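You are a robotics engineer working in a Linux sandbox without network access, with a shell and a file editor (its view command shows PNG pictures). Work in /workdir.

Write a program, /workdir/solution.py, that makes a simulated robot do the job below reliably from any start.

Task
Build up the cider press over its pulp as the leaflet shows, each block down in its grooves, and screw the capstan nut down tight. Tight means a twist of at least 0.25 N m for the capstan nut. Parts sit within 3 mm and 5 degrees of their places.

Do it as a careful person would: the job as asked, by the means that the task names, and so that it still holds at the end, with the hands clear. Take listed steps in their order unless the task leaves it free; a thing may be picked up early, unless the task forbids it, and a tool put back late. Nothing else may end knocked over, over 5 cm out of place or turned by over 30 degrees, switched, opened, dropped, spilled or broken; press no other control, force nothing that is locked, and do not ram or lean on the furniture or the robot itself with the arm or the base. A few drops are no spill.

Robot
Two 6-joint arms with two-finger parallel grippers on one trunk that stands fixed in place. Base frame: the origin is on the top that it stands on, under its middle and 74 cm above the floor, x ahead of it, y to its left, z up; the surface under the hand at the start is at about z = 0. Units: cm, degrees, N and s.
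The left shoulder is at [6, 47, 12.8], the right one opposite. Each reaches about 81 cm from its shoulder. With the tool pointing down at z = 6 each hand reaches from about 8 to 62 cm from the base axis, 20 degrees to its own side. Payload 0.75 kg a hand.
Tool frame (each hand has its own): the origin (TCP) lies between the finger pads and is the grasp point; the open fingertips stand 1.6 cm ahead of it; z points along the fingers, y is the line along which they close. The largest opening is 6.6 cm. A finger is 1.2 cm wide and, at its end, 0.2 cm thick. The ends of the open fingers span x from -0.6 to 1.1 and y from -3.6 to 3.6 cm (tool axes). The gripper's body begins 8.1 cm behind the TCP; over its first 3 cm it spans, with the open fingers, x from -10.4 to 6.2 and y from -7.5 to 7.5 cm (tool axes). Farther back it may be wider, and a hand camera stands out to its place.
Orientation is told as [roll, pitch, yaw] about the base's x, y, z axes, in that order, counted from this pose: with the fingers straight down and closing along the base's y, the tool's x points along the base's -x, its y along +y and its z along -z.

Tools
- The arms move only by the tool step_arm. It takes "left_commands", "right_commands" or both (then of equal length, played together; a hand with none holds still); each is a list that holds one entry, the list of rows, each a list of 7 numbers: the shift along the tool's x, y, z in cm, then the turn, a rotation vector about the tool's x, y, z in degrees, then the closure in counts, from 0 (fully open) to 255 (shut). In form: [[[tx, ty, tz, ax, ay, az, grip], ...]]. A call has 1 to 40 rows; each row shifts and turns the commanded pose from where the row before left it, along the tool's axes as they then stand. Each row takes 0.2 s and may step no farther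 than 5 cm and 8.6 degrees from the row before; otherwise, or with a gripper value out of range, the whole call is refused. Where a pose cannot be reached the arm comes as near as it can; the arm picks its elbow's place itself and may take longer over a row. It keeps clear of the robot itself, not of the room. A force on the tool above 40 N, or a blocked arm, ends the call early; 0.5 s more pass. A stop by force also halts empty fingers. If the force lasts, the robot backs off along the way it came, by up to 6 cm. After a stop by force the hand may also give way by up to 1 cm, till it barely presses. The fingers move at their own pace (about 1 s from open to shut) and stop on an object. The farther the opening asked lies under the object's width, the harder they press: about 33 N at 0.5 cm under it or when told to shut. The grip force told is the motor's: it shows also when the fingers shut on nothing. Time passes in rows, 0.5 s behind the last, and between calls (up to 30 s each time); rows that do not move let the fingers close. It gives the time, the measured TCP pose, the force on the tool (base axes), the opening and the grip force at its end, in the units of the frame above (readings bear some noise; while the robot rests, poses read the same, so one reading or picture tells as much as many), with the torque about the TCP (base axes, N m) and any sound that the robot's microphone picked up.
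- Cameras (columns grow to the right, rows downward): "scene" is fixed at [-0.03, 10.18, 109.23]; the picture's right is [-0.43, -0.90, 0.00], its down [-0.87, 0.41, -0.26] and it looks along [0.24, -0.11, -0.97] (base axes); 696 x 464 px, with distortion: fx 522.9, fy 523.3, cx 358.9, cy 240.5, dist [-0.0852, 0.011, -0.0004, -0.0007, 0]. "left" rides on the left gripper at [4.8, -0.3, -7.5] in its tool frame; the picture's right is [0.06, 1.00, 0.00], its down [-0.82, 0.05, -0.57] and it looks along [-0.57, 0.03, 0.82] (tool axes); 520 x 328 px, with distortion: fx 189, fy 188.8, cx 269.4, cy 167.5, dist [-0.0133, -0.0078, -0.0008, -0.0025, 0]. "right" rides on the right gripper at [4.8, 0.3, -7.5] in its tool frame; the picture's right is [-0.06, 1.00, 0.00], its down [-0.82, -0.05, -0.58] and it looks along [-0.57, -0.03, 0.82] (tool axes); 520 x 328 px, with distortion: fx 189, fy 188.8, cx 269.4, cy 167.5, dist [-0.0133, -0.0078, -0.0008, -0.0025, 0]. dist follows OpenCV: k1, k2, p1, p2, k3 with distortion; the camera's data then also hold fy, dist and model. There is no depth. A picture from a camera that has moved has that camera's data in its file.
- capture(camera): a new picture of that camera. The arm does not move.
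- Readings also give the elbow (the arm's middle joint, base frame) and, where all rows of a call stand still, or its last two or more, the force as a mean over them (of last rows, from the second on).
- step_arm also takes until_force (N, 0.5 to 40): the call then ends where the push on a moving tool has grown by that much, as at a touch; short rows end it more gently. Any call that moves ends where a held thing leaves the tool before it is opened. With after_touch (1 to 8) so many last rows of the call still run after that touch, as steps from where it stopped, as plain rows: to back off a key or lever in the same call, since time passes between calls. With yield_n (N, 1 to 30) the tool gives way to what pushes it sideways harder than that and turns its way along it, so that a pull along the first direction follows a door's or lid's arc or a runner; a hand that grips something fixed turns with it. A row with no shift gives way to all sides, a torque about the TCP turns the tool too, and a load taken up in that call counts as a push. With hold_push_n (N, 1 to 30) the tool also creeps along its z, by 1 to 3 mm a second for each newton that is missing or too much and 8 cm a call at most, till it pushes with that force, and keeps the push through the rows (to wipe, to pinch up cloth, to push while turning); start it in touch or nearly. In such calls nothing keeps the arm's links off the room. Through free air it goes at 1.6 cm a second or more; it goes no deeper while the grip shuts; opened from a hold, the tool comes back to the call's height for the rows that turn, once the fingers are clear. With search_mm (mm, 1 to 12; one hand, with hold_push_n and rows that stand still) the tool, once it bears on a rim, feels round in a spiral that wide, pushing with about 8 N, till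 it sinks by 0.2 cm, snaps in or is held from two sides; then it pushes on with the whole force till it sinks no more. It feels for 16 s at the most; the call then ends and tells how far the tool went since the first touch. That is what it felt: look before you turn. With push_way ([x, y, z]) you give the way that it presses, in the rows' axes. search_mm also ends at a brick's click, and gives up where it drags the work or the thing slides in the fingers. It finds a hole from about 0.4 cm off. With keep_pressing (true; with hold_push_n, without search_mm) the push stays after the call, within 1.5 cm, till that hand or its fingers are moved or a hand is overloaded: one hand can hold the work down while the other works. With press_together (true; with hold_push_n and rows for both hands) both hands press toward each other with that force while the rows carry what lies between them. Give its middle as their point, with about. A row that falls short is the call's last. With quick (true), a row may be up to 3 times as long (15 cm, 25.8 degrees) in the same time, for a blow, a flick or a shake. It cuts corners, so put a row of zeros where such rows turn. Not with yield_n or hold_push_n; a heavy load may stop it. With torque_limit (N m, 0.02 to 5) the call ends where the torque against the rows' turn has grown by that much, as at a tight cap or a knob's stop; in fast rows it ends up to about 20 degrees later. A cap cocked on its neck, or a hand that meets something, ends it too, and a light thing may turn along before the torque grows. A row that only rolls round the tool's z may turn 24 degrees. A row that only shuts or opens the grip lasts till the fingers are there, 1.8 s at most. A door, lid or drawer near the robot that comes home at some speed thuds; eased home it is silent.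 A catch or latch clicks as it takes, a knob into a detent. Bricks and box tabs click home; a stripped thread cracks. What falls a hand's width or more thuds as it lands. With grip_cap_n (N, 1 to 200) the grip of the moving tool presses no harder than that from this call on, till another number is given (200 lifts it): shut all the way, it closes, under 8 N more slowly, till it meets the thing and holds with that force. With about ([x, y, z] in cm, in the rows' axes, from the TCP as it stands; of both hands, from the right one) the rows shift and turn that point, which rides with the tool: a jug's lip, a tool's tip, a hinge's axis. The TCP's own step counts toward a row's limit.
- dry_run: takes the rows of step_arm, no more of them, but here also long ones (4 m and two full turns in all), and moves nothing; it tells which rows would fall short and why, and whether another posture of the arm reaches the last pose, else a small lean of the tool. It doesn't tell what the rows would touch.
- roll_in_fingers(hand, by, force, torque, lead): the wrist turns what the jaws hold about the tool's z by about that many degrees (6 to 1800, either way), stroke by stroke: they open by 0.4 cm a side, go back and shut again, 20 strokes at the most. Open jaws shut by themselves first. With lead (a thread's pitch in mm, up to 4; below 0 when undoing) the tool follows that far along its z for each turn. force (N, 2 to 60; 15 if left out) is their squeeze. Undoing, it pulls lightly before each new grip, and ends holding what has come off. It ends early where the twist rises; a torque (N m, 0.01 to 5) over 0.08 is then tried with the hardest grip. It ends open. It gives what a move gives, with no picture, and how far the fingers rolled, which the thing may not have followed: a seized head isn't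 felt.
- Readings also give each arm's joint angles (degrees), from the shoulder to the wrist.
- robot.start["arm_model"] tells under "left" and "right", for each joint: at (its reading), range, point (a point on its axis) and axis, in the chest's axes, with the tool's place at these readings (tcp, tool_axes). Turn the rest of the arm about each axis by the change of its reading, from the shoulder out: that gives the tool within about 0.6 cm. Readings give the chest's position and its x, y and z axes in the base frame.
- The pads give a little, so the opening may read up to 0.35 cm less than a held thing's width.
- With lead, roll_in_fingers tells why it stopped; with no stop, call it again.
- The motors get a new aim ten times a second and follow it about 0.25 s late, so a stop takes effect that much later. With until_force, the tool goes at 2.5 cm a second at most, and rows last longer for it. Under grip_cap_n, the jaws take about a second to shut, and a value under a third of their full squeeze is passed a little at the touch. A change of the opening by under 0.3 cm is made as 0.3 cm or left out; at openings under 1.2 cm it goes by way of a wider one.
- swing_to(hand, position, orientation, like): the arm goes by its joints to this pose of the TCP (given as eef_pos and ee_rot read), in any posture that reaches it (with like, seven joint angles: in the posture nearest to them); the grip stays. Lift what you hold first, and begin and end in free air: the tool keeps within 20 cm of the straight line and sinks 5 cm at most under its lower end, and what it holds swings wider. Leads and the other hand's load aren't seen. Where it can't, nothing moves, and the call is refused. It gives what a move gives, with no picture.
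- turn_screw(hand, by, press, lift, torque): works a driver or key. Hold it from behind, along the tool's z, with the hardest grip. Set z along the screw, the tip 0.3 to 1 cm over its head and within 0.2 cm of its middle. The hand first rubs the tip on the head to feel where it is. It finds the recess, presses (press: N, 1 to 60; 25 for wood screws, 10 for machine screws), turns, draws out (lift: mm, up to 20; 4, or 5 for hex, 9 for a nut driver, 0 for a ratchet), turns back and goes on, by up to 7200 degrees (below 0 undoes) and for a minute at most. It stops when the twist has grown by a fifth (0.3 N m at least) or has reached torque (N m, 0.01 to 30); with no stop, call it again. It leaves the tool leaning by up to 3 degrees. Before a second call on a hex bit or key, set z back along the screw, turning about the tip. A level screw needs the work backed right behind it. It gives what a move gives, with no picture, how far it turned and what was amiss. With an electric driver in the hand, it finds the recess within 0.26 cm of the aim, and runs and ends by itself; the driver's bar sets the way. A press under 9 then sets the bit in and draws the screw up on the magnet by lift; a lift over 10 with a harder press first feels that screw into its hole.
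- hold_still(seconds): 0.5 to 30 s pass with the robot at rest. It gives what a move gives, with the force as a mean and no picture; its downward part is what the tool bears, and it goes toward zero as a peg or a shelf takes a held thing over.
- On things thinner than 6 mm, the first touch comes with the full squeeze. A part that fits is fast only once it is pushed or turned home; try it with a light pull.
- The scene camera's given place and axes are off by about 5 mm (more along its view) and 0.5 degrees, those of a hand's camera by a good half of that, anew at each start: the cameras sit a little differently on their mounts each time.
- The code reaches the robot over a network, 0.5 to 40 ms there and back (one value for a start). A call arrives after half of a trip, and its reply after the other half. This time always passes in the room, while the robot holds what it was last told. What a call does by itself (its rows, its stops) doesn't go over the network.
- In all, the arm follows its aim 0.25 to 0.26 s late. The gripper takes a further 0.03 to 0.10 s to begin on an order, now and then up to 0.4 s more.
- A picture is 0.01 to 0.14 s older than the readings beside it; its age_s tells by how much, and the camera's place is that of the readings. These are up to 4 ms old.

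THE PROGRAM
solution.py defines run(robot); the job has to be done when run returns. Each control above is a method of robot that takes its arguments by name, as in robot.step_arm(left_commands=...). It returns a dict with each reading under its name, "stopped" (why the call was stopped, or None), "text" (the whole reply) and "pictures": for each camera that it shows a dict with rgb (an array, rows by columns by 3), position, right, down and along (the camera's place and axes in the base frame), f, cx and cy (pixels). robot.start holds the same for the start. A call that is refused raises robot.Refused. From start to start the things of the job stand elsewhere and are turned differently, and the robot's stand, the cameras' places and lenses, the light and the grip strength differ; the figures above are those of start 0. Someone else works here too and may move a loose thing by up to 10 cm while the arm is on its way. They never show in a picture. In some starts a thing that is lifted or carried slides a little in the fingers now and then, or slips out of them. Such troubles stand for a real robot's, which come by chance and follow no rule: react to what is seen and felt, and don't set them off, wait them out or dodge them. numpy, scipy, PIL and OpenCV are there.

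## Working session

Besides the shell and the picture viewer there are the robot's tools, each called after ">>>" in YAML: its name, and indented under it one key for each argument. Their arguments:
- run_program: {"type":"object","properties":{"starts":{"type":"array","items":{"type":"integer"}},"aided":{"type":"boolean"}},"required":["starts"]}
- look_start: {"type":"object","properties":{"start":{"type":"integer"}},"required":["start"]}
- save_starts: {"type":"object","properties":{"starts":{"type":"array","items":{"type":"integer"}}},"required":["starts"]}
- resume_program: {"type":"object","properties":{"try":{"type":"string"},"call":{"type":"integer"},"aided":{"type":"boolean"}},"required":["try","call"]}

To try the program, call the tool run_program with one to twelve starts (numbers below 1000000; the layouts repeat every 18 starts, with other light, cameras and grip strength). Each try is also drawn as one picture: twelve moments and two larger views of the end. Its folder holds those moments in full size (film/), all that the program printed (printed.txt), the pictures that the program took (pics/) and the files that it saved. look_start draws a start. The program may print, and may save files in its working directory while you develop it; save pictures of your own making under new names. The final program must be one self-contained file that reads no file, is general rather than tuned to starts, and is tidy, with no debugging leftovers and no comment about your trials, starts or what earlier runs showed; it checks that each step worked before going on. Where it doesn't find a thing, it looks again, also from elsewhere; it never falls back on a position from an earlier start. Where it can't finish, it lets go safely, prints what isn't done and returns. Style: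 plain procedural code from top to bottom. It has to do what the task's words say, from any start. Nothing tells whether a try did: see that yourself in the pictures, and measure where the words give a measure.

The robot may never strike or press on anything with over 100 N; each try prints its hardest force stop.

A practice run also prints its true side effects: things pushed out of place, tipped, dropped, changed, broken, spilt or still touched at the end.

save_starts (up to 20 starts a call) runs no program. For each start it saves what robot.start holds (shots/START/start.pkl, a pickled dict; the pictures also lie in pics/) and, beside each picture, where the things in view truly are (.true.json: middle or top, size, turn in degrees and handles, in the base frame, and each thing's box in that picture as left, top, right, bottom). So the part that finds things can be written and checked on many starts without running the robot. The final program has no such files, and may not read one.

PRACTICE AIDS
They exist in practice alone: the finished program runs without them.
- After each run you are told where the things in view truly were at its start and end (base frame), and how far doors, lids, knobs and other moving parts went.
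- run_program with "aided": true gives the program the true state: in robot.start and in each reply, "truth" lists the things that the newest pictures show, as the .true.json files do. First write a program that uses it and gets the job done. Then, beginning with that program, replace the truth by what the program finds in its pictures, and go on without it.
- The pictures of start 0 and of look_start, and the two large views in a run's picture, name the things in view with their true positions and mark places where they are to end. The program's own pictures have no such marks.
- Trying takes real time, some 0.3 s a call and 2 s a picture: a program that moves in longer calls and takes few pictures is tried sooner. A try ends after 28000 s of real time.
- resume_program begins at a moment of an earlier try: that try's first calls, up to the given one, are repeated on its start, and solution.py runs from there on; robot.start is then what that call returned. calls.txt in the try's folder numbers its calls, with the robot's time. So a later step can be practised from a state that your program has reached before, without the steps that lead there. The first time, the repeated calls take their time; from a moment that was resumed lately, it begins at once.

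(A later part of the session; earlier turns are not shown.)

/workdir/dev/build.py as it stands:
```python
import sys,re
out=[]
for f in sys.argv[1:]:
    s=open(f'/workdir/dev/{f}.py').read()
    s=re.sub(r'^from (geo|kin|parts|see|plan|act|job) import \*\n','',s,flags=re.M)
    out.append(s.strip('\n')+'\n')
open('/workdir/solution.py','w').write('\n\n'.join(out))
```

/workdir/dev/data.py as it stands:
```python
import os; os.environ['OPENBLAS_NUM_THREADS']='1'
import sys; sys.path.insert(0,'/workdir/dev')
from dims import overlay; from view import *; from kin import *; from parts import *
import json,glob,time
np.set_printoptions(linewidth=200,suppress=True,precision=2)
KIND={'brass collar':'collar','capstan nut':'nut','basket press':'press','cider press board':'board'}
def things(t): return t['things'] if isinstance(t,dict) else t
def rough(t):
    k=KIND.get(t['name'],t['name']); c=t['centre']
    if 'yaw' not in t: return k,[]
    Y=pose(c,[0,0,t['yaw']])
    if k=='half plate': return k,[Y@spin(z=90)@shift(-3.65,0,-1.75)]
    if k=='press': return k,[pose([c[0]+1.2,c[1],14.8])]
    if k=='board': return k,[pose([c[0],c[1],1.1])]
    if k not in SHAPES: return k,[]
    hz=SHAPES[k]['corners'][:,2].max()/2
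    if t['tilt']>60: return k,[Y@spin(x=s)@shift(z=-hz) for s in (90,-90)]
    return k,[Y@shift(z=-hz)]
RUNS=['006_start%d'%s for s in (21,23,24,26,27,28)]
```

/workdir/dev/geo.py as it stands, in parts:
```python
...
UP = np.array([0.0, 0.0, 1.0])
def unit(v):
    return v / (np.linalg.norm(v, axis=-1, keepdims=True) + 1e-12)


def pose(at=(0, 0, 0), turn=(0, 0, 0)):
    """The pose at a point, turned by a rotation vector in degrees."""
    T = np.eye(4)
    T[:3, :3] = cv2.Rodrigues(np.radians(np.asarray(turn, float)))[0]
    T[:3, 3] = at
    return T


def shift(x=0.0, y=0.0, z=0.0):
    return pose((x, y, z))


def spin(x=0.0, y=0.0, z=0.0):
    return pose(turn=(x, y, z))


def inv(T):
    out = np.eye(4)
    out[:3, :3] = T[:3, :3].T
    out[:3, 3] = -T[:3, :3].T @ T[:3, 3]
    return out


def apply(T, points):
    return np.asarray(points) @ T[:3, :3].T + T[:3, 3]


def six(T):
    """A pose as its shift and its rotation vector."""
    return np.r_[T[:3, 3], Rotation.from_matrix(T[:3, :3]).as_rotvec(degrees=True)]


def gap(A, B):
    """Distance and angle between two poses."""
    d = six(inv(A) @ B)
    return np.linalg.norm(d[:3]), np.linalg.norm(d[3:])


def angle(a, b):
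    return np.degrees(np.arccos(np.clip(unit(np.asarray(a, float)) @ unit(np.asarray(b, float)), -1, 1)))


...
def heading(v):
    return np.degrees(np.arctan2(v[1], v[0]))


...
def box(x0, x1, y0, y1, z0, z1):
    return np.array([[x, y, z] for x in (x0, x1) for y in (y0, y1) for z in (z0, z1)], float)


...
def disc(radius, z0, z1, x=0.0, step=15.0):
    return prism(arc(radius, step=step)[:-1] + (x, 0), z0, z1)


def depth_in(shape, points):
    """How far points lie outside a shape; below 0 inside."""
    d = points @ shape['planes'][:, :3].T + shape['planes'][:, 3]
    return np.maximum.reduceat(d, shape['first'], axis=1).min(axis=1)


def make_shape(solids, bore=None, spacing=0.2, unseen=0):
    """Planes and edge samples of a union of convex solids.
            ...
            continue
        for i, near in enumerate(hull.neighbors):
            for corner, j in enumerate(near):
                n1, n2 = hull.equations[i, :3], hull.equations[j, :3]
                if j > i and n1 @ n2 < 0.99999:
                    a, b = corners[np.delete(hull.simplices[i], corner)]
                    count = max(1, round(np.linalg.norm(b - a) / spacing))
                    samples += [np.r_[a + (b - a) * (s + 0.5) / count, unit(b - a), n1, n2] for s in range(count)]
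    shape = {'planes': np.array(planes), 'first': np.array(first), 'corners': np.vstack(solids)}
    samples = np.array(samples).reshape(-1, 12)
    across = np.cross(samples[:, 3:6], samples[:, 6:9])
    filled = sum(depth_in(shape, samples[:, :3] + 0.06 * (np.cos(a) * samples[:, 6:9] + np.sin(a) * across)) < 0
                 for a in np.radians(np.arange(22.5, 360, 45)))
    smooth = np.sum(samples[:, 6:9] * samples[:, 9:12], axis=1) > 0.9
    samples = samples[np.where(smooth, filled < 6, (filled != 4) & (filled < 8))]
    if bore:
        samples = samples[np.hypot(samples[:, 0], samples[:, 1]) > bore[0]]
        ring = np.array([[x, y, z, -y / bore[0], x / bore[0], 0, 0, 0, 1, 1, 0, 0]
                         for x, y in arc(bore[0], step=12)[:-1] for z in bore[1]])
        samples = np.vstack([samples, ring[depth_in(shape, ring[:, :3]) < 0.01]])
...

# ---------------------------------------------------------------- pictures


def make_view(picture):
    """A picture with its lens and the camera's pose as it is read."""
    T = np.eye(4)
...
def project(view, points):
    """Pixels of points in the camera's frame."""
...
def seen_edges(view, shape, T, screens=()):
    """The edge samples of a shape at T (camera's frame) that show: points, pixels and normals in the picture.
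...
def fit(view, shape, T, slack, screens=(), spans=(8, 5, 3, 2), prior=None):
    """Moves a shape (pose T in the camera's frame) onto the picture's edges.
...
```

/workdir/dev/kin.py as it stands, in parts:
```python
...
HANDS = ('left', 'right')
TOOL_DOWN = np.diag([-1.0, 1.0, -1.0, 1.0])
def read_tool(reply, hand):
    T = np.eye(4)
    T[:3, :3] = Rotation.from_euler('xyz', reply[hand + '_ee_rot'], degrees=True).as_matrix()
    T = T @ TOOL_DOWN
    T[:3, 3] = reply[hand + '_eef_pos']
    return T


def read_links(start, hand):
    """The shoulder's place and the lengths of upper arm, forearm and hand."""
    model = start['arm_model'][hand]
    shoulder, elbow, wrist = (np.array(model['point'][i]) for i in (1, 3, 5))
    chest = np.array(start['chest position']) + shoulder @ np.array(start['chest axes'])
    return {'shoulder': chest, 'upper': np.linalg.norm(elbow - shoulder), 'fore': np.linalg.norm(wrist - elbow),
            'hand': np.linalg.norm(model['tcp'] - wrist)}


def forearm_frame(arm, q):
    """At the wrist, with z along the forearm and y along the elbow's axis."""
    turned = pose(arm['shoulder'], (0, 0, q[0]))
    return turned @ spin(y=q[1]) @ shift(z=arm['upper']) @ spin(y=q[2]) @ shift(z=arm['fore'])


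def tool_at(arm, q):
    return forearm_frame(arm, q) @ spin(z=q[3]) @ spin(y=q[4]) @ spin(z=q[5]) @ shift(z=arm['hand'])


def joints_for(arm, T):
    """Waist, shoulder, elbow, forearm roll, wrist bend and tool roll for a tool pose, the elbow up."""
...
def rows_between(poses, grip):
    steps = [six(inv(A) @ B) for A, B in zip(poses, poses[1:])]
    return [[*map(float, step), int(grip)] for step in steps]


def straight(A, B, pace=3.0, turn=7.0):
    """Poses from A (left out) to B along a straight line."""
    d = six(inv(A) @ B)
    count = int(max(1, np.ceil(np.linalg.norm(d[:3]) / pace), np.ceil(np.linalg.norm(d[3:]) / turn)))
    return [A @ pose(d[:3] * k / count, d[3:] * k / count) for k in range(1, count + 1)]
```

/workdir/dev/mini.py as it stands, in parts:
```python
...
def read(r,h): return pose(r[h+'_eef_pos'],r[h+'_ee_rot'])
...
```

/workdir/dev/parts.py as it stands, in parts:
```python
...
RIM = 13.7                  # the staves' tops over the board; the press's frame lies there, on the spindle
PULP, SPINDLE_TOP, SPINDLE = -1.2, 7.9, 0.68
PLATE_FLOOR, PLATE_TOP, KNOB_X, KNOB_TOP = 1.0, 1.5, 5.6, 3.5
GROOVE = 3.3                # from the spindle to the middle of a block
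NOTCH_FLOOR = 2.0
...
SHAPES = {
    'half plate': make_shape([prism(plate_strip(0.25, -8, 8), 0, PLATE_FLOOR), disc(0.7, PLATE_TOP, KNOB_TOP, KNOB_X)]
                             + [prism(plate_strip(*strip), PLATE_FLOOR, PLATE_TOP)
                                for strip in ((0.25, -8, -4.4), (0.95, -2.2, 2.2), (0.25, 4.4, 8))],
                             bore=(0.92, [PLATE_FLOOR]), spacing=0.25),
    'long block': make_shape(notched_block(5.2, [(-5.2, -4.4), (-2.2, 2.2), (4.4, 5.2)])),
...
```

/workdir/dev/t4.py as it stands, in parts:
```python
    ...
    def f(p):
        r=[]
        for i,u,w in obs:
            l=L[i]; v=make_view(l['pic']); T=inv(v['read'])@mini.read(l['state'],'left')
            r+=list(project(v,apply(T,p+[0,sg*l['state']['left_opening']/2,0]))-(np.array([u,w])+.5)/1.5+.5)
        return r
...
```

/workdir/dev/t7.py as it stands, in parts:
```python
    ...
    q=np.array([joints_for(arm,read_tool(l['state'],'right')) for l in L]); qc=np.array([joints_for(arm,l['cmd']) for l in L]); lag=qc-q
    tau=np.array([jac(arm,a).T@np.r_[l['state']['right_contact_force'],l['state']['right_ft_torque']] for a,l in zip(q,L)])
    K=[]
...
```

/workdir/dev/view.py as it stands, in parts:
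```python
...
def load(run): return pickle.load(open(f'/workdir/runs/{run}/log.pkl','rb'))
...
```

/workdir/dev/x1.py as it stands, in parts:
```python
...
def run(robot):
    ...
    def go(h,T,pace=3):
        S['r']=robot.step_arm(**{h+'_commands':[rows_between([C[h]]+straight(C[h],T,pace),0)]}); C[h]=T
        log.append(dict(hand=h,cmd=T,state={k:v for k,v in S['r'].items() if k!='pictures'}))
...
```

View /workdir/v/a.png

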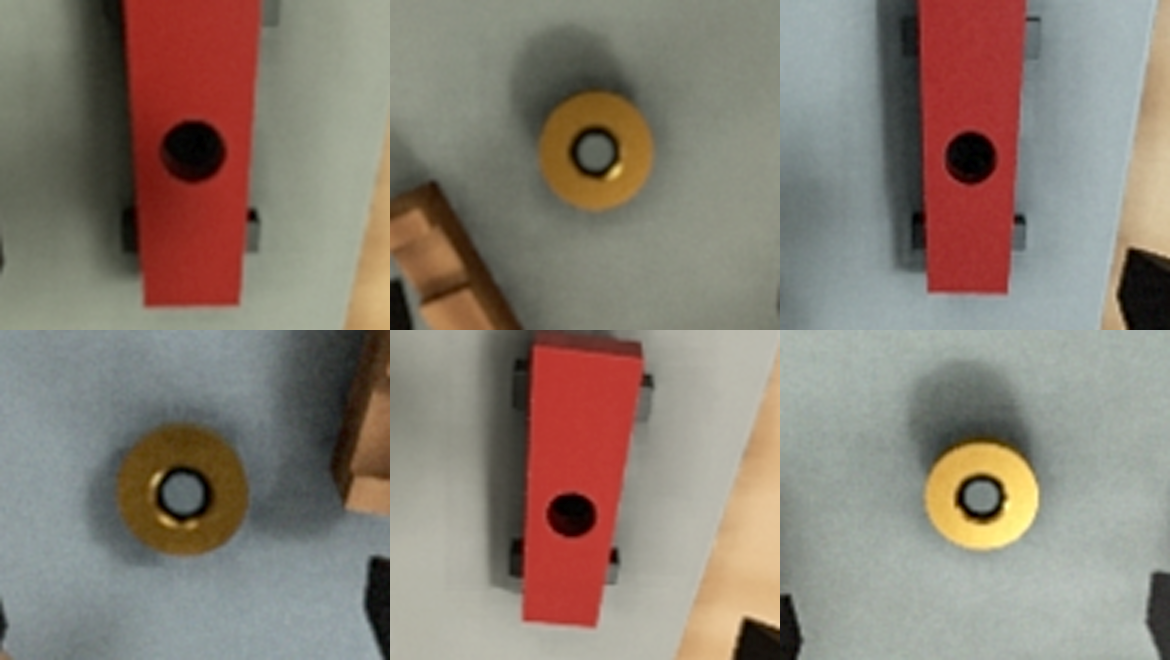

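```bash
cd /workdir/dev; cat > plan.py <<'E'
from kin import *
from parts import *

# ---------------------------------------------------------------- room for the arm

PINCH = shift(0.35, 0, 1.0)     # the middle of the pads, in the tool's frame
FINGER = np.vstack([box(-0.2, 0.95, 0, 0.3, 1.55, 1.6), box(-2.9, 2.9, 0.4, 2.9, -7, -5)])
PALM = [box(-2.4, 2.4, -7.6, 7.6, -10.5, -6.7), box(2.4, 6.3, -2.5, 2.5, -11, -6.8),
        box(-12.7, -2.4, -2.5, 2.5, -13.7, -8.2), box(-3.5, 3.5, -3.5, 3.5, -23, -10.5)]
JOINT_LOW = np.array([-170, -85, 20, -115, 14, -170])
JOINT_HIGH = np.array([170, 76, 158, 115, 122, 170])


def skin(solids, spacing):
    """Points all over the surface of convex solids."""
    points = []
    for corners in solids:
        points += list(corners)
        for a, b, c in corners[ConvexHull(corners).simplices]:
            n = int(np.ceil(np.linalg.norm([b - a, c - a, c - b], axis=1).max() / spacing))
            points += [a + (b - a) * i / n + (c - a) * j / n for i in range(n + 1) for j in range(n + 1 - i)]
    points = np.array(points)
    return points[np.unique(np.round(points / spacing), axis=0, return_index=True)[1]]


FINGER_SKIN = np.vstack([FINGER, skin([FINGER], 0.7)])
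PALM_SKIN = np.vstack(PALM + [skin(PALM, 1.5)])


def finger_pair(points, opening):
    return [(points + (0, opening / 2, 0)) * (1, side, 1) for side in (1, -1)]


def gripper_shape(opening):
    return make_shape(finger_pair(FINGER, opening) + PALM, unseen=6)


def gripper_skin(opening):
    """Points on the gripper, and the room that each should have beyond the fingertips' room."""
    points = np.vstack(finger_pair(FINGER_SKIN, opening) + [PALM_SKIN])
    return points, np.clip(0.1 * (1.6 - points[:, 2]), 0, 0.9)


def room(points, spare, obstacles, most=2.5):
    """How far the points, each with room to spare, stay from the table and the obstacles (shape, pose)."""
    least = min(most, (points[:, 2] - spare).min())
    for shape, T in obstacles:
        local = (points - T[:3, 3]) @ T[:3, :3]
        near = np.maximum(shape['low'] - local, local - shape['high']).max(axis=1) - spare < least
        if near.any():
            least = min(least, (depth_in(shape, local[near]) - spare[near]).min())
    return least


def to_true(arm, T):
    """Where the tool truly is when it reads T; the drift turns it about the TCP and shifts it."""
    return shift(*T[:3, 3]) @ arm['drift'] @ shift(*-T[:3, 3]) @ T


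def to_read(arm, X):
    at = X[:3, 3] - arm['drift'][:3, 3]
    return shift(*at) @ inv(arm['drift']) @ shift(*-at) @ X


def joints(arm, X):
    return joints_for(arm, to_read(arm, X))


def leeway(q):
    """Degrees to the nearest end of a joint's range."""
    return np.minimum(q - JOINT_LOW, JOINT_HIGH - q).min()


def arm_room(arm, q, body, obstacles):
    """The room of the forearm and of the points that ride with the tool."""
    forearm = apply(forearm_frame(arm, q), np.outer(np.linspace(-30, 0, 9), UP))
    points = np.vstack([apply(to_true(arm, tool_at(arm, q)), body[0]), forearm])
    return room(points, np.r_[body[1], np.full(9, 4.5)], obstacles)


def joint_line(arm, corners, pace=3.0, turn=7.0):
    """Joint angles along straight lines through the corners (the first left out), a row apart."""
    path = []
    for a, b in zip(corners, corners[1:]):
        marks = [tool_at(arm, a + (b - a) * s) for s in np.linspace(0, 1, 5)]
        most = max(max(np.array(gap(A, B)) / (pace, turn)) for A, B in zip(marks, marks[1:]))
        count = max(1, int(np.ceil(4 * most)))
        path += [a + (b - a) * k / count for k in range(1, count + 1)]
    return path


def find_way(arm, start, goal, body, obstacles, rng):
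    """The corners of a short way through free air between two postures, or None."""
    ends = [(tool_at(arm, q), min(arm_room(arm, q, body, obstacles), 1.0) - 0.15) for q in (start, goal)]
    ways = [[start, goal]]
    for _ in range(400):
        bulges = rng.normal([0, -14, 0, 0, 0, 0], [14, 10, 14, 10, 14, 14], (2, 6)) * rng.uniform(0.3, 1.3)
        bulges[1] = bulges[rng.integers(2)]
        vias = [start + (goal - start) * s + bulge for s, bulge in zip(np.sort(rng.uniform(0, 1, 2)), bulges)]
        if min(map(leeway, vias)) > 0:
            ways.append([start, *vias, goal])
    ways.sort(key=lambda way: np.linalg.norm(np.diff(way, axis=0) * [1, 1, 0.8, 0.3, 0.5, 0.2], axis=1).sum())
    for way in ways:
        for q in rng.permutation(joint_line(arm, way, 1.5, 7.0)):
            T = tool_at(arm, q)
            wanted = min(2.0, *(least + 0.15 * gap(T, end)[0] for end, least in ends))
            if arm_room(arm, q, body, obstacles) < wanted:
                break
        else:
            return way
    return None


# ---------------------------------------------------------------- grasps


def grasp_sites(kind):
    """Frames on a part between two faces that the pads can take: (frame with y across them, width, cost)."""
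    if kind == 'half plate':
        return [(pose((KNOB_X, 0, 2.6), (0, 0, a)), 1.4, 0.0) for a in range(0, 360, 15)]
    if kind == 'collar':
        return [(pose((0, 0, 0.4), (0, 0, a)), 3.2, 0.0) for a in range(0, 360, 20)]
    if kind == 'nut':
        return [(pose((0, 0, 1.9), (0, 0, a)), 3.1, 0.0) for a in range(45, 360, 90)]
    if kind == 'thrust bar':
        sites = [(shift(x, 0, 0.6), 2.8) for x in (-0.8, 0, 0.8)]
    else:
        sites = [(shift(x, 0, z), 2.0) for x in (-3.3, -2.2, -1.1, 0, 1.1, 2.2, 3.3) for z in (1.3, 1.7)]
        full_height = (-1, 0, 1) if kind == 'long block' else (-3.1, 3.1)
        sites += [(pose((x, 0, 1.3), (90, 0, 0)), 2.6) for x in full_height]
    return [(F @ spin(z=a), width, 0.04 * F[0, 3] ** 2 + 0.5 * (F[2, 3] - 1.3) * (width == 2.0))
            for F, width in sites for a in (0, 180)]


def grasps(kind, T):
    """The ways to take a part that lies at T, each with the tool's pose in the part's frame."""
    for F, width, cost in grasp_sites(kind):
        for lean in np.arange(-180, 180, 7.5):
            G = F @ spin(y=lean) @ TOOL_DOWN @ inv(PINCH)
            if (T @ G)[2, 2] < -0.6 and abs((T @ G)[2, 1]) < 0.55:
                yield {'tool': G, 'width': width, 'cost': cost + (lean / 50) ** 2 * (abs(lean) < 50)}


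def backed_off(X, by):
    """A tool pose drawn back, half along the fingers and half upward."""
    return shift(*by * unit(UP - X[:3, 2])) @ X


def poses_cost(arm, poses, opening, obstacles):
    """How tight some tool poses are for the joints and for the gripper; infinite where one is out of the question."""
    postures = [joints(arm, X) for X in poses]
    loose = min(map(leeway, postures))
    if loose < 0 or np.abs(np.diff(postures, axis=0)).max(initial=0) > 70:
        return np.inf
    body, least = gripper_skin(opening), 1.2
    for q in postures:
        least = min(least, arm_room(arm, q, body, obstacles))
        if least < 0.12:
            return np.inf
    return 0.5 / least + 3 * max(0, 1 - loose / 18) ** 2


def best_move(arms, kind, T, goals, obstacles):
    """The best hand, grasp and goal to bring a part from T to one of the goals, or None.

    A goal lists poses of the part, from the one over its place down to its place.
    """
    best, least = None, np.inf
    for grasp in sorted(grasps(kind, T), key=lambda grasp: grasp['cost']):
        X = T @ grasp['tool']
        for arm in arms:
            cost = grasp['cost'] + 1.6
            if cost < least:
                cost += poses_cost(arm, [backed_off(X, 7), backed_off(X, 2.5), X], wide(grasp), obstacles) - 0.8
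            for goal in goals:
                if cost < least:
                    poses = [P @ grasp['tool'] for P in goal]
                    poses.append(backed_off(poses[-1], 3))
                    total = cost - 0.4 + poses_cost(arm, poses, grasp['width'] + 1.0, obstacles)
                    if total < least:
                        best, least = (arm, grasp, goal), total
    return best and (*best, least)


def wide(grasp):
    """The opening with which the fingers go round a part."""
    return min(6.6, grasp['width'] + 2.6)
E
python3 - <<'E'
import re
s=open('/workdir/dev/geo.py').read()
s=s.replace("""    shape = {'planes': np.array(planes), 'first': np.array(first), 'corners': np.vstack(solids)}
""","""    corners = np.vstack(solids)
    shape = {'planes': np.array(planes), 'first': np.array(first), 'solids': solids, 'corners': corners,
             'low': corners.min(axis=0), 'high': corners.max(axis=0)}
""")
s=s.replace("""    filled = sum(depth_in""","""    filled = sum(depth_in""")
open('/workdir/dev/geo.py','w').write(s)
s=open('/workdir/dev/parts.py').read()
s+='''PRESS_HULL = make_shape([disc(8.3, -11, 0), disc(10, -RIM, -9.8), box(-12.5, -9, -1.5, 1.5, -RIM, -9.8),
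                         disc(SPINDLE, 0, SPINDLE_TOP, step=30)], unseen=4)
LEAFLET = make_shape([np.vstack([box(0, 19.3, -21, 21, 0, 0.1), box(18, 19.3, -21, 21, 26.4, 26.5)])], unseen=1)
LEVEL = {'half plate': PULP}
LEVEL['long block'] = LEVEL['half plate'] + PLATE_FLOOR
LEVEL['dark block'] = LEVEL['long block'] + NOTCH_FLOOR
LEVEL['thrust bar'] = LEVEL['dark block'] + NOTCH_FLOOR
LEVEL['collar'] = LEVEL['thrust bar'] + 1.2
LEVEL['nut'] = LEVEL['collar'] + 0.6
'''
open('/workdir/dev/parts.py','w').write(s)
E
cat > t13.py <<'E'
from data import *
from plan import *
def nominal(kind,side):
    z=LEVEL[kind]
    if kind=='half plate': return [[spin(z=90-90*side)@shift(x,0,z+h) for x,h in((1.2,3.5),(0,1.7),(0,0))]]
    if kind=='long block': return [[shift(0,side*GROOVE,z+h)@spin(z=a) for h in(3.5,0)] for a in(0,180)]
    if kind=='dark block': return [[shift(side*GROOVE,0,z+h)@spin(z=a) for h in(2.5,0)] for a in(90,270)]
    if kind=='thrust bar': return [[shift(z=h)@spin(z=a) for h in(SPINDLE_TOP+1.5,z)] for a in(0,180)]
    if kind=='collar': return [[shift(z=h)@spin(z=a) for h in(SPINDLE_TOP+1.5,z+.4)] for a in range(0,360,20)]
    return [[shift(z=h)@spin(z=a) for h in(SPINDLE_TOP+1.5,SPINDLE_TOP)] for a in range(0,360,15)]
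def world(n):
    s=pickle.load(open(f'/workdir/shots/{n}/start.pkl','rb'))
    arms=[dict(read_links(s,h),name=h,drift=np.eye(4)) for h in HANDS]
    T={}
    for c in('scene','left','right'):
        for t in things(json.load(open(f'/workdir/shots/{n}/pics/000_{c}.true.json'))): T[t['name'],tuple(t['centre'])]=t
    return arms,list(T.values())
if __name__=='__main__':
  for n in map(int,sys.argv[1:]):
    arms,T=world(n); P=[(rough(t)[0],rough(t)[1][0],t) for t in T if rough(t)[1]]
    press=[p[1] for p in P if p[0]=='press'][0]
    fix=[(PRESS_HULL,press),(SHAPES['board'],shift(z=-RIM)@press)]+[(LEAFLET,pose([*t['centre'][:2],0],[0,0,t['yaw']+90])@shift(-9.65)) for t in T if 'leaflet' in t['name']]
    P=[list(p) for p in P if p[0] in LEVEL]; print('layout',n,len(P))
    for kind in LEVEL:
        for side,p in zip((1,-1),[p for p in P if p[0]==kind]):
            t0=time.time(); goals=[[press@G for G in g] for g in nominal(kind,side)]
            r=best_move(arms,kind,p[1],goals,fix+[(SHAPES[o[0]],o[1]) for o in P if o is not p])
            if r is None: print('  ',kind,side,'NONE tilt',p[2]['tilt'],p[1][:3,3]); p[1]=goals[0][-1]; continue
            arm,g,goal,c=r; X=goal[-1]@g['tool']; pin=(g['tool']@PINCH)[:3,3]
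            print('  ',kind,side,arm['name'][0],'c%.1f'%c,'pin',pin.round(1),'z',X[:3,2].round(1),'xz %.1f'%X[2,0],'q',joints(arm,X).astype(int),'%.1fs'%(time.time()-t0)); p[1]=goal[-1]
E
export OPENBLAS_NUM_THREADS=1; python3 t13.py 0 9 16
```

```text
layout 0 9
   half plate 1 l c1.7 pin [5.6 0.  2.6] z [-0.  -0.8 -0.6] xz -0.8 q [-41  32  75 -54  46  78] 2.5s
   half plate -1 l c1.5 pin [5.6 0.  2.6] z [ 0.1 -0.  -1. ] xz 0.1 q [-67  41  45   6  89 112] 1.2s
   long block 1 r c3.7 pin [1.1 0.  1.7] z [ 0.6 -0.  -0.8] xz -0.6 q [ 74  48  41 -36  80  77] 5.9s
   long block -1 r c2.7 pin [2.2 0.  1.7] z [ 0.4 -0.  -0.9] xz 0.4 q [  68   35   59  -21   77 -108] 5.1s
   dark block 1 r c3.6 pin [-3.3  0.   1.7] z [ 0.   0.3 -1. ] xz 0.3 q [ 50  40  45   9  82 140] 5.8s
   dark block -1 r c2.7 pin [3.3 0.  1.7] z [ 0.   0.1 -1. ] xz 0.1 q [ 58  36  50   3  86 148] 5.6s
   thrust bar 1 l c2.5 pin [-0.8  0.   0.6] z [ 0.5 -0.  -0.9] xz 0.5 q [-68  40  47  28  81 109] 1.7s
   collar 1 r c2.1 pin [0.  0.  0.4] z [ 0.8  0.  -0.6] xz -0.8 q [ 76  38  57 -52  75  86] 8.0s
   nut 1 r c1.3 pin [0.  0.  1.9] z [ 0.6  0.6 -0.6] xz -0.8 q [ 65  18  79 -28  34  37] 0.2s
layout 9 9
   half plate 1 l c1.7 pin [5.6 0.  2.6] z [-0.  -0.8 -0.6] xz -0.8 q [-41  32  75 -54  46  78] 2.4s
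   half plate -1 l c1.5 pin [5.6 0.  2.6] z [ 0.1 -0.  -1. ] xz 0.1 q [-67  41  45   6  89 112] 0.8s
   long block 1 NONE tilt 90 [17.9  -1.99  1.  ]
   long block -1 r c2.7 pin [-2.2  0.   1.7] z [ 0.4 -0.  -0.9] xz 0.4 q [  68   35   59  -21   77 -108] 5.6s
   dark block 1 r c2.3 pin [-1.1  0.   1.7] z [ 0.   0.8 -0.6] xz -0.8 q [ 43  28  77  52  45 -75] 3.6s
   dark block -1 NONE tilt 90 [ 50.6  -13.17   1.  ]
   thrust bar 1 l c2.5 pin [-0.8  0.   0.6] z [ 0.5 -0.  -0.9] xz 0.5 q [-68  40  47  28  81 109] 1.2s
   collar 1 r c2.1 pin [0.  0.  0.4] z [ 0.8 -0.  -0.6] xz -0.8 q [ 76  38  57 -52  75  86] 7.2s
   nut 1 r c1.6 pin [0.  0.  1.9] z [ 0.8 -0.  -0.6] xz -0.8 q [ 76  38  50 -51  80  80] 0.1s
layout 16 9
   half plate 1 l c2.1 pin [5.6 0.  2.6] z [-0.2 -0.3 -0.9] xz 0.4 q [ -50   43   45  -21   83 -109] 3.1s
   half plate -1 l c1.4 pin [5.6 0.  2.6] z [ 0.  0. -1.] xz 0.0 q [-69  40  47   0  92 -69] 0.5s
   long block 1 r c3.3 pin [-2.2  0.   1.7] z [ 0.4 -0.  -0.9] xz 0.4 q [  76   46   39  -21   88 -104] 4.4s
   long block -1 r c2.7 pin [2.2 0.  1.7] z [ 0.4 -0.  -0.9] xz 0.4 q [  74   31   64  -22   78 -102] 6.9s
   dark block 1 r c3.0 pin [-3.3  0.   1.7] z [ 0.   0.3 -1. ] xz -0.3 q [ 56  34  54   8  78 -34] 2.6s
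   dark block -1 r c3.4 pin [3.3 0.  1.7] z [ 0.   0.4 -0.9] xz -0.4 q [ 61  22  73  11  64 -31] 2.8s
   thrust bar 1 l c2.2 pin [-0.8  0.   0.6] z [ 0.4 -0.  -0.9] xz 0.4 q [-71  38  48  21  86 108] 1.3s
   collar 1 r c2.1 pin [0.  0.  0.4] z [ 0.8 -0.  -0.6] xz -0.8 q [ 82  36  60 -53  79  90] 8.9s
   nut 1 r c1.5 pin [0.  0.  1.9] z [ 0.3  0.3 -0.9] xz -0.4 q [67 31 48 -8 79 22] 1.3s
```

```bash
cd /workdir/dev; python3 - <<'E'
s=open('plan.py').read()
s=s.replace("""                yield {'tool': G, 'width': width, 'cost': cost + (lean / 50) ** 2 * (abs(lean) < 50)}""",
"""                yield {'site': F, 'tool': G, 'width': width, 'cost': cost + 3 * (1 + (T @ G)[2, 2])}""")
open('plan.py','w').write(s)
s=open('geo.py').read()
s+='''

def edge_maps(view):
    """For eight directions of the normal, how much each pixel looks like an edge."""
    if 'maps' not in view:
        dx, dy = (cv2.Sobel(view['tone'], cv2.CV_32F, *order, scale=1 / 8) for order in ((1, 0), (0, 1)))
        strength = []
        for a in np.radians(np.arange(0, 180, 22.5)):
            step = dx * np.float32(np.cos(a)) + dy * np.float32(np.sin(a))
            grey = step.mean(axis=2)
            strength.append(np.sqrt(grey ** 2 + 4 * np.mean((step - grey[..., None]) ** 2, axis=2)))
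        clean = [np.maximum(strength[k] - 1.5 * strength[k - 4], 0) ** 2 for k in range(8)]
        view['maps'] = np.array([cv2.copyMakeBorder(cv2.GaussianBlur(m / (m + 16), (0, 0), 1.0), *[PAD] * 4,
                                                    cv2.BORDER_CONSTANT, value=0.1) for m in clean])
    return view['maps']


def slide(view, pixels, normals, reach):
    """How well edge samples match the picture, for every shift of up to so many pixels."""
    maps, pick = edge_maps(view), slice(None, None, len(pixels) // 250 + 1)
    bins = np.round(np.arctan2(normals[pick, 1], normals[pick, 0]) * 8 / np.pi).astype(int) % 8
    corners, size = np.round(pixels[pick]).astype(int) + PAD - reach, 2 * reach + 1
    return sum(maps[k, y:y + size, x:x + size] for k, (x, y) in zip(bins, corners)) / len(bins)


def locate(view, shape, T, slack, screens=(), twists=((0, 0, 0),), reach=None):
    """Like fit, but first slides the shape over the picture, in each of some twists (degrees, its own axes)."""
    depth = np.linalg.norm(apply(T, (shape['low'] + shape['high']) / 2))
    scale = view['f'][0] / max(depth, 8)
    reach = int(min(PAD, scale * (reach or 2.5 * max(slack[:3]))))
    starts = []
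    for twist in twists:
        guess = T @ spin(*twist)
        points, pixels, normals = seen_edges(view, shape, guess, screens)
        if len(points) >= 12:
            score = slide(view, pixels, normals, reach)
            tops = np.argwhere(score == cv2.dilate(score, np.ones((7, 7))))
            away = np.median(apply(guess, points)[:, 2]) / view['f'][0]
            starts += [(score[y, x], shift((x - reach) * away, (y - reach) * away) @ guess) for y, x in tops]
    starts = [T] + [start for _, start in sorted(starts, key=lambda start: -start[0])[:3]]
    fits = [fit(view, shape, start, slack, screens, prior=T) for start in starts]
    return max(fits, key=lambda found: found[1] - 0.002 * np.sum((six(inv(T) @ found[0]) / slack) ** 2))
'''
s=s.replace('''# ---------------------------------------------------------------- pictures

''','''# ---------------------------------------------------------------- pictures

PAD = 60                    # pixels round the edge maps

''')
open('geo.py','w').write(s)
E
cat > act.py <<'E'
from plan import *

# ---------------------------------------------------------------- moving the arms

DEAD_BAND = np.array([0.22, 0.82, 0.4, 0.4, 0.4, 0.4])      # degrees by which friction holds each joint back
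TOO_LITTLE = np.array([0.04, 0.07, 0.07, 0.12, 0.1, 0.2])   # degrees not worth reversing a joint for
FOREARM = make_shape([box(-4, 4, -4, 4, -33, 3)], unseen=1)
SHUT = 255


class Trouble(Exception):
    """A step did not work out; the job takes stock and goes on from there."""


def make_arm(start, hand):
    arm = dict(read_links(start, hand), name=hand, drift=np.eye(4), sag=np.array([0, -0.4, 0, 0, 0, 0.0]),
               side=np.zeros(6), grip=0, load=None, aim=read_tool(start, hand), registered=False)
    arm['mount'] = inv(arm['aim']) @ make_view(start['pictures'][hand])['read']
    return arm


def take_readings(job, reply):
    for arm in job['arms']:
        arm['read'] = read_tool(reply, arm['name'])
        arm['q'] = joints_for(arm, arm['read'])
        arm['opening'] = reply[arm['name'] + '_opening']
        arm['torque'] = np.array(reply[arm['name'] + '_ft_torque'])


def tool(arm):
    return to_true(arm, arm['read'])


def other(job, arm):
    return job['arms'][arm is job['arms'][0]]


def play(job, arm, rows, **options):
    """Runs rows; gives the reason if they were stopped."""
    for first in range(0, len(rows), 40):
        reply = job['robot'].step_arm(**{arm['name'] + '_commands': [rows[first:first + 40]]}, **options)
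        take_readings(job, reply)
        for row in rows[first:first + 40]:
            arm['aim'] = arm['aim'] @ pose(row[:3], row[3:6])
        if reply['stopped'] or gap(arm['aim'], arm['read'])[0] > 4:
            arm['aim'], arm['side'] = arm['read'], np.zeros(6)
        if arm['load'] and arm['opening'] < arm['grasp']['width'] - 0.7:
            raise Trouble(f"the {arm['load']['kind']} slipped out of the {arm['name']} hand")
        if reply['stopped']:
            return reply['stopped']
    return None


def drive(job, arm, path, free=True):
    """Goes through joint angles, aiming each joint ahead by what friction and weight hold it back."""
    aims, last = [arm['aim']], arm['q']
    for q in path:
        moving = np.abs(q - last) > TOO_LITTLE
        arm['side'], last = np.where(moving, np.sign(q - last), arm['side']), np.where(moving, q, last)
        aims += straight(aims[-1], tool_at(arm, q + arm['sag'] + arm['side'] * DEAD_BAND), 4.8, 8.4)
    stopped = play(job, arm, rows_between(aims + aims[-1:], arm['grip']))
    if stopped:
        raise Trouble(f"the {arm['name']} arm was stopped: {stopped}")
    if free:
        arm['sag'] = np.clip(arm['sag'] + 0.8 * (path[-1] - arm['q']), -2.5, 2.5)


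def glide(job, arm, *poses, pace=1.0, free=True):
    """Takes the tool along straight lines through true poses."""
    marks = [tool(arm)]
    for X in poses:
        marks += straight(marks[-1], X, pace, 5.0)
    path = [joints(arm, X) for X in marks[1:]]
    if min(map(leeway, path)) < min(-4, leeway(arm['q']) - 1):
        raise Trouble(f"the {arm['name']} arm cannot reach there")
    drive(job, arm, path, free)


def settle(job, arm, X, within=0.06, pace=1.0):
    """Glides to a pose in free air and makes up for what the soft joints fall short."""
    for _ in range(4):
        glide(job, arm, X, pace=pace)
        off = (tool(arm) @ PINCH - X @ PINCH)[:3, 3]
        if np.linalg.norm(off * (1, 1, 0.5)) < within and gap(tool(arm), X)[1] < 0.2 + 4 * within:
            break


def set_grip(job, arm, opening):
    """Opens the fingers that far, or shuts them where the opening is 0."""
    arm['grip'] = int(np.clip(round(SHUT * (1 - opening / 6.6)), 0, SHUT))
    play(job, arm, [[0.0] * 6 + [arm['grip']]])


def obstacles_for(job, arm, *without):
    """All that an arm has to keep clear of."""
    partner = other(job, arm)
    things = [thing for thing in job['things'] if not any(thing is one for one in (arm['load'], *without))]
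    return (job['fixtures'] + [(SHAPES[thing['kind']], thing['pose']) for thing in things]
            + [(gripper_shape(partner['opening']), tool(partner)), (FOREARM, forearm_frame(partner, partner['q']))])


def travel(job, arm, X):
    """Takes the tool to a true pose by a way round everything."""
    points, spare = gripper_skin(arm['opening'] if arm['load'] else 6.6)
    if arm['load']:
        carried = apply(arm['hold'], skin(SHAPES[arm['load']['kind']]['solids'], 0.9))
        points, spare = np.vstack([points, carried]), np.r_[spare, np.zeros(len(carried))]
    way = find_way(arm, arm['q'], joints(arm, X), (points, spare), obstacles_for(job, arm), job['dice'])
    if way is None:
        raise Trouble(f"the {arm['name']} arm finds no free way")
    drive(job, arm, joint_line(arm, way, 3.0 if arm['load'] else 4.0, 7.5))


# ---------------------------------------------------------------- looking with a hand's camera


def look(job, arm):
    view = make_view(job['robot'].capture(camera=arm['name'])['pictures'][arm['name']])
    view['pose'] = to_true(arm, view['read'] @ inv(arm['mount'])) @ arm['mount']
    return view


def screens_in(job, view, *without):
    """What may hide an edge from a camera: (shape, pose in its frame, margin)."""
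    screens = [(gripper_shape(arm['opening'] + 0.2), tool(arm), 0.2) for arm in job['arms']]
    screens += [(SHAPES[thing['kind']], thing['pose'], -0.02 if thing['placed'] else 0.1) for thing in job['things']
                if not any(thing is one for one in without)]
    if not any(one is job['press'] for one in without):
        screens.append((SHAPES['press'], job['press'], -0.02))
    return [(shape, inv(view['pose']) @ T, margin) for shape, T, margin in screens]


def register(job, arm, view):
    """Learns the hand's drift from where its picture shows the press."""
    slack = np.array([1, 1, 1, 3, 3, 3.0]) * (0.6 if arm['registered'] else 1.5)
    twists = [(0, 0, 0)] if arm['registered'] else [(x, y, z) for x in (-3, 3) for y in (-3, 3) for z in (-3, 3)]
    T, share, count, _ = locate(view, SHAPES['press'], inv(view['pose']) @ job['press'], slack,
                                screens_in(job, view, job['press']), twists)
    if share < 0.3:
        return False
    view['pose'] = job['press'] @ inv(T)
    read, true = view['read'] @ inv(arm['mount']), view['pose'] @ inv(arm['mount'])
    arm['drift'] = true @ inv(read)
    arm['drift'][:3, 3], arm['registered'] = true[:3, 3] - read[:3, 3], True
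    follow_load(arm)
    return True


def follow_load(arm):
    if arm['load']:
        arm['load']['pose'] = tool(arm) @ arm['hold']


def sight(job, view, thing, slack, twists=((0, 0, 0),), least=0.4):
    """Measures a thing's pose anew in a picture; tells whether it showed."""
    T, share, count, _ = locate(view, SHAPES[thing['kind']], inv(view['pose']) @ thing['pose'], np.array(slack),
                                screens_in(job, view, thing), twists)
    if share > least:
        thing['pose'] = view['pose'] @ T
    return share > least


def watch_pose(job, arm, away=28.0, height=35.0):
    """Where a hand looks at the top of the press from its own side."""
    side = np.sign(arm['shoulder'][1])
    line = job['press'] @ shift(z=2) @ spin(z=-85 * side) @ spin(y=height - 90)
    return line @ shift(z=away) @ spin(y=20) @ TOOL_DOWN @ shift(*-arm['mount'][:3, 3])


def take_post(job, arm):
    """Sends a free hand to watch the press."""
    X = watch_pose(job, arm)
    if gap(tool(arm), X)[0] > 3:
        arm['grip'] = 0
        travel(job, arm, X)
    if not register(job, arm, look(job, arm)):
        raise Trouble(f"the {arm['name']} camera does not see the press")


# ---------------------------------------------------------------- picking up and putting in place


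def pick(job, arm, thing, grasp):
    """Takes a thing up, looking at it twice on the way."""
    arm['grip'] = round(SHUT * (1 - wide(grasp) / 6.6))
    travel(job, arm, backed_off(thing['pose'] @ grasp['tool'], 7))
    for by, slack, twists in ((2.5, (1, 1, 0.7, 4, 4, 6), [(0, 0, a) for a in (-6, 0, 6)]),
                              (0.0, (0.3, 0.3, 0.3, 2, 2, 2), [(0, 0, 0)])):
        before = thing['pose']
        if not sight(job, look(job, arm), thing, slack, twists):
            raise Trouble(f"the {thing['kind']} is not where it was")
        settle(job, arm, backed_off(thing['pose'] @ grasp['tool'], by), within=0.15 if by == 0 else 0.3)
    set_grip(job, arm, 0)
    if abs(arm['opening'] - grasp['width'] + 0.15) > 0.4:
        raise Trouble(f"the fingers shut to {arm['opening']} cm on the {thing['kind']}")
    site = inv(tool(arm)) @ thing['pose'] @ grasp['site']
    square = np.degrees(np.cross(site[:3, 1], (0, np.sign(site[1, 1]), 0)))
    arm['hold'] = pose(site[:3, 3] * (1, 0, 1), square) @ shift(*-site[:3, 3]) @ site @ inv(grasp['site'])
    arm['load'], arm['grasp'] = thing, grasp
    glide(job, arm, shift(z=1.5) @ tool(arm), shift(z=5) @ tool(arm))
    check_hold(job, arm, look(job, arm))


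def check_hold(job, arm, view):
    """Measures how the load sits in the fingers."""
    follow_load(arm)
    if sight(job, view, arm['load'], (0.35, 0.25, 0.35, 2.5, 3.5, 2.5), least=0.3):
        arm['hold'] = inv(tool(arm)) @ arm['load']['pose']


def placed(job, kind):
    return [thing for thing in job['things'] if thing['placed'] and thing['kind'] == kind]


UNDER = {'long block': 'half plate', 'dark block': 'long block', 'thrust bar': 'dark block'}


def seat(job, kind, side):
    """Where a part belongs in the press's frame, given how the parts under it lie."""
    level = shift(z=LEVEL[kind])
    if kind == 'half plate':
        return spin(z=90 - 90 * side) @ level
    if kind not in UNDER:
        return level
    outward = {'long block': (0, side, 0), 'dark block': (side, 0, 0), 'thrust bar': (0, 0, 0)}[kind]
    ends = []
    for under in placed(job, UNDER[kind]):
        T = inv(job['press']) @ under['pose']
        slot = GROOVE * np.round(outward @ T[:3, :3]) + (2.8 * (kind == 'long block'), 0, 0)
        ends.append(apply(T, slot) * (1, 1, 0))
    along = unit(ends[0] - ends[1])
    middle = (ends[0] - along * (ends[0] @ along)) * (kind != 'thrust bar')
    return pose(middle, (0, 0, heading(along))) @ level


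def goals_for(job, kind, side):
    """The ways down into a part's place: each lists the part's poses from over the press to its seat."""
    S = job['press'] @ seat(job, kind, side)
    top = SPINDLE_TOP - LEVEL[kind]
    steps = {'half plate': [(1.2, 3.5), (0, 1.7), (0, 0)], 'long block': [(0, 3.5), (0, 1.0), (0, 0)],
             'dark block': [(0, 2.5), (0, 1.0), (0, 0)], 'thrust bar': [(0, top + 1.8), (0, top + 0.4), (0, 0)],
             'collar': [(0, top + 1.8), (0, top + 0.4), (0, 0.3)], 'nut': [(0, top + 1.8), (0, top + 0.4), (0, top)]}
    turns = {'half plate': [0], 'collar': range(0, 360, 30), 'nut': range(0, 360, 15)}.get(kind, [0, 180])
    return [[S @ spin(z=a) @ shift(x, 0, z) for x, z in steps[kind]] for a in turns]


def survey_press(job, arm, kind):
    """Looks at the press, at the parts that are to carry the load and at the load."""
    view = look(job, arm)
    follow_load(arm)
    if not register(job, arm, view):
        raise Trouble('the press does not show')
    if arm['load']:
        check_hold(job, arm, view)
    for under in placed(job, UNDER.get(kind)):
        sight(job, view, under, (0.1, 0.1, 0.01, 0.1, 0.1, 0.8))
    return view


def put(job, arm, side, goal):
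    """Brings the load over its place, lines it up by sight, lowers it and lets go."""
    thing = arm['load']
    kind = thing['kind']
    travel(job, arm, goal[0] @ inv(arm['hold']))
    survey_press(job, arm, kind)
    for attempt in range(4):
        goal = min(goals_for(job, kind, side), key=lambda one: gap(one[-1], goal[-1])[1])
        off = six(inv(goal[1]) @ thing['pose'])
        if np.abs(off[:2]).max() < 0.05 and abs(off[2]) < 0.2 and np.abs(off[3:]).max() < 0.7:
            break
        settle(job, arm, goal[1] @ inv(arm['hold']), pace=0.7)
        survey_press(job, arm, kind)
    glide(job, arm, shift(z=-0.15) @ goal[2] @ inv(arm['hold']), pace=0.35, free=False)
    survey_press(job, arm, kind)
    arm['load'], thing['placed'] = None, True
    set_grip(job, arm, arm['grasp']['width'] + 1.0)
    glide(job, arm, backed_off(tool(arm), 3.5))
    view = survey_press(job, arm, None)
    sight(job, view, thing, (0.3, 0.3, 0.3, 3, 3, 3))
E
cat > x2.py <<'E'
import pickle, time, traceback
LOG=[]
def rough_pose(t):
    k={'brass collar':'collar','capstan nut':'nut','basket press':'press','cider press board':'board'}.get(t['name'],t['name'])
    if 'yaw' not in t: return k,None
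    c=t['centre']; Y=pose(c,[0,0,t['yaw']])
    if k=='half plate': return k,Y@spin(z=90)@shift(-3.65,0,-1.75)
    if k=='press': return k,pose([c[0]+1.2,c[1],14.8])
    if k not in LEVEL: return k,None
    hz=SHAPES[k]['high'][2]/2
    return k,(Y@spin(x=90) if t['tilt']>60 else Y)@shift(z=-hz)
def tlist(t): return [] if t is None else t['things'] if isinstance(t,dict) else t
def snapshot(job):
    return dict(press=job['press'],things=[dict(t) for t in job['things']],arms=[{k:(v if k!='load' else (None if v is None else [t is v for t in job['things']].index(True))) for k,v in a.items()} for a in job['arms']])
class Spy:
    def __init__(s,robot): s.r=robot; s.start=robot.start; s.Refused=robot.Refused; s.n=0; s.job=None; s.truth=None; s.t=0
    def __getattr__(s,name):
        def call(**k):
            r=getattr(s.r,name)(**k); s.n+=1
            if r.get('truth') is not None and name=='capture': s.truth=tlist(r['truth'])
            s.t=r.get('t',s.t)
            st=[f.name for f in traceback.extract_stack()[:-1]]; st=st[st.index('run')+1:] if 'run' in st else st
            LOG.append(dict(n=s.n,call=name,args=k,stack=st,reply=r,job=snapshot(s.job) if s.job else None))
            return r
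        return call
def run(robot):
    robot=Spy(robot)
    job={'robot':robot,'arms':[make_arm(robot.start,h) for h in HANDS],'dice':np.random.default_rng(0),'things':[],'fixtures':[],'press':None}
    robot.job=job; take_readings(job,robot.start)
    try:
        T={(t['name'],tuple(t['centre'])):t for t in tlist(robot.start['truth'])}
        job['press']=[rough_pose(t)[1] for t in T.values() if t['name']=='basket press'][0]
        job['fixtures']=[(PRESS_HULL,job['press']),(SHAPES['board'],shift(z=-RIM)@job['press'])]+[(LEAFLET,pose([*t['centre'][:2],0],[0,0,t['yaw']+90])@shift(-9.65)) for t in T.values() if 'leaflet' in t['name']]
        job['things']=[dict(kind=rough_pose(t)[0],pose=rough_pose(t)[1],placed=False) for t in T.values() if rough_pose(t)[0] in LEVEL]
        print(len(job['things']),'things')
        L,R=job['arms']
        L['grip']=0; travel(job,L,shift(0,12,0)@tool(L))
        for a in (R,L): take_post(job,a)
        global survey_press
        plain=survey_press
        def both(job,arm,kind):
            v=plain(job,arm,kind); LOG[-1]['after']=snapshot(job); robot.capture(camera=other(job,arm)['name']); return v
        survey_press=both
        for kind in list(LEVEL)[:5]:
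            for side,thing in zip((1,-1),[t for t in job['things'] if t['kind']==kind]):
                arm=L if thing['pose'][1,3]>5 else R
                take_post(job,other(job,arm))
                m=best_move([arm],kind,thing['pose'],goals_for(job,kind,side),obstacles_for(job,arm,thing))
                pick(job,arm,thing,m[1]); n=robot.n
                put(job,arm,side,m[2])
                P=inv(job['press'])@thing['pose']; t=min([t for t in robot.truth if rough_pose(t)[0]==kind],key=lambda t:np.linalg.norm(rough_pose(t)[1][:3,3]-thing['pose'][:3,3]),default=None)
                print(n,'t%.0f'%robot.t,kind,side,'seen',P[:3,3].round(2),'%.1f tilt %.1f'%(heading(P[:3,0]),angle(P[:3,2],UP)),'true',t and ((rough_pose(t)[1][:3,3]-job['press'][:3,3]).round(2),t['yaw'],t['tilt']))
    except Exception: print(traceback.format_exc()[-500:])
    pickle.dump(LOG,open('log.pkl','wb'))
E
python3 build.py geo kin parts plan act x2; cat > t14.py <<'E'
from data import *
from act import *
s=pickle.load(open('/workdir/shots/0/start.pkl','rb'))
job={'arms':[make_arm(s,h) for h in HANDS],'press':pose([34,.5,14.8])}
take_readings(job,s)
for a in job['arms']:
    X=watch_pose(job,a); print(X[:3,3],X[:3,2],joints(a,X),(X@a['mount'])[:3,3],apply(X,[-12.7,0,-8.3]))
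    v=make_view(s['pictures'][a['name']]); print(project(v,apply(inv(X@a['mount']),np.array([34,.5,16.8]))))
t=time.time(); gripper_shape(3); print(time.time()-t)
E
python3 t14.py
```

```text
[32.92 15.23 29.36] [ 0.05 -0.57 -0.82] [-38.15   5.71  79.54 -26.24  71.15  50.2 ] [32.   23.35 32.86] [33.41  9.61 43.44]
[265.17 116.38]
[ 32.95 -14.21  29.45] [ 0.05  0.57 -0.82] [ 39.48   7.07  77.85  25.67  70.86 -48.79] [ 32.   -22.35  32.86] [33.44 -8.59 43.53]
[273.11 116.44]
0.0027723312377929688
```

```bash
cd /workdir/dev; cat > t15.py <<'E'
from t13 import *
for n in range(18):
    a,T=world(n); print(n,sum(rough(t)[0] in LEVEL for t in T),[t['tilt'] for t in T if t.get('tilt',0)>2],end=' | ')
E
python3 t15.py
```

```text
0 9 [] | 1 9 [] | 2 9 [23] | 3 9 [90] | 4 9 [] | 5 9 [90] | 6 9 [10, 12, 8] | 7 9 [10] | 8 9 [7, 13, 26] | 9 9 [90, 10, 90] | 10 9 [11, 26] | 11 9 [10] | 12 9 [26] | 13 9 [] | 14 9 [8, 90] | 15 9 [] | 16 9 [9] | 17 9 [8, 11, 11] | 
```

>>> run_program:
  starts: [0,16]
  aided: true

```text
start 0: the program ran to its end; ended at 5 s after 3 calls; force stops 0; side effects: none; picture: runs/008_start0/film.png
truly, at the start (base frame, cm): half plate middle [23.6, 19.9, 2.9], turned -9.0 degrees; half plate middle [40.9, 21.9, 2.9], turned 91.0 degrees; long block middle [22.0, -29.1, 2.4], turned -52.0 degrees; long block middle [48.1, -30.9, 2.4], turned 178.0 degrees; dark block middle [15.9, -15.8, 1.3], turned -87.0 degrees; dark block middle [47.3, -15.8, 2.4], turned -57.0 degrees; thrust bar middle [31.0, 35.0, 2.7], turned 0.0 degrees; brass collar middle [38.0, -30.5, 2.4], turned -90.0 degrees; capstan nut middle [27.2, -38.9, 2.3], turned 70.0 degrees; basket press middle [32.8, 0.5, 11.9], turned -90.0 degrees; cider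 press board middle [34.0, 0.5, 1.3], turned -90.0 degrees; cider press leaflet middle [62.9, 3.4, 13.3], turned -88.0 degrees
truly, at the end (base frame, cm): half plate middle [23.6, 19.9, 2.9], turned -9.0 degrees; half plate middle [40.9, 21.9, 2.9], turned 91.0 degrees; long block middle [22.0, -29.1, 2.4], turned -52.0 degrees; long block middle [48.1, -30.9, 2.4], turned 178.0 degrees; dark block middle [15.9, -15.8, 1.3], turned -87.0 degrees; dark block middle [47.3, -15.8, 2.4], turned -57.0 degrees; thrust bar middle [31.0, 35.0, 2.7], turned 0.0 degrees; brass collar middle [38.0, -30.5, 2.4], turned -90.0 degrees; capstan nut middle [27.2, -38.9, 2.3], turned 70.0 degrees; basket press middle [32.8, 0.5, 11.9], turned -90.0 degrees; cider press board middle [34.0, 0.5, 1.3], turned -90.0 degrees; cider press leaflet middle [62.9, 3.4, 13.3], turned -88.0 degrees
9 things
Traceback (most recent call last):
  File "solution.py", line 905, in run
    for a in (R,L): take_post(job,a)
                    ~~~~~~~~~^^^^^^^
  File "solution.py", line 763, in take_post
    raise Trouble(f"the {arm['name']} camera does not see the press")
<run_path>.Trouble: the right camera does not see the press

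start 16: the program ran to its end; ended at 5 s after 3 calls; force stops 0; side effects: none; picture: runs/008_start16/film.png
truly, at the start (base frame, cm): half plate middle [12.3, 22.5, 2.6], turned -71.0 degrees; half plate middle [37.2, 18.1, 2.9], turned 15.0 degrees; long block middle [17.5, -12.9, 2.4], turned 7.0 degrees; long block middle [39.9, -27.4, 2.4], turned -71.0 degrees; dark block middle [19.2, -20.9, 2.4], turned 67.0 degrees; dark block middle [43.0, 0.5, 2.4], turned -71.0 degrees; thrust bar middle [26.0, 35.0, 2.7], turned 0.0 degrees; brass collar middle [33.0, -30.5, 2.4], turned -90.0 degrees; capstan nut middle [20.6, -36.7, 2.3], turned -134.0 degrees; basket press middle [27.8, 0.5, 11.9], turned -90.0 degrees; cider press board middle [29.0, 0.5, 1.3], turned -90.0 degrees; cider press leaflet middle [58.9, -2.4, 13.3], turned -91.0 degrees
truly, at the end (base frame, cm): half plate middle [12.3, 22.5, 2.6], turned -71.0 degrees; half plate middle [37.2, 18.1, 2.9], turned 15.0 degrees; long block middle [17.5, -12.9, 2.4], turned 7.0 degrees; long block middle [39.9, -27.4, 2.4], turned -71.0 degrees; dark block middle [19.2, -20.9, 2.4], turned 67.0 degrees; dark block middle [43.0, 0.5, 2.4], turned -71.0 degrees; thrust bar middle [26.0, 35.0, 2.7], turned 0.0 degrees; brass collar middle [33.0, -30.5, 2.4], turned -90.0 degrees; capstan nut middle [20.6, -36.7, 2.3], turned -134.0 degrees; basket press middle [27.8, 0.5, 11.9], turned -90.0 degrees; cider press board middle [29.0, 0.5, 1.3], turned -90.0 degrees; cider press leaflet middle [58.9, -2.4, 13.3], turned -91.0 degrees
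9 things
Traceback (most recent call last):
  File "solution.py", line 905, in run
    for a in (R,L): take_post(job,a)
                    ~~~~~~~~~^^^^^^^
  File "solution.py", line 763, in take_post
    raise Trouble(f"the {arm['name']} camera does not see the press")
<run_path>.Trouble: the right camera does not see the press
```

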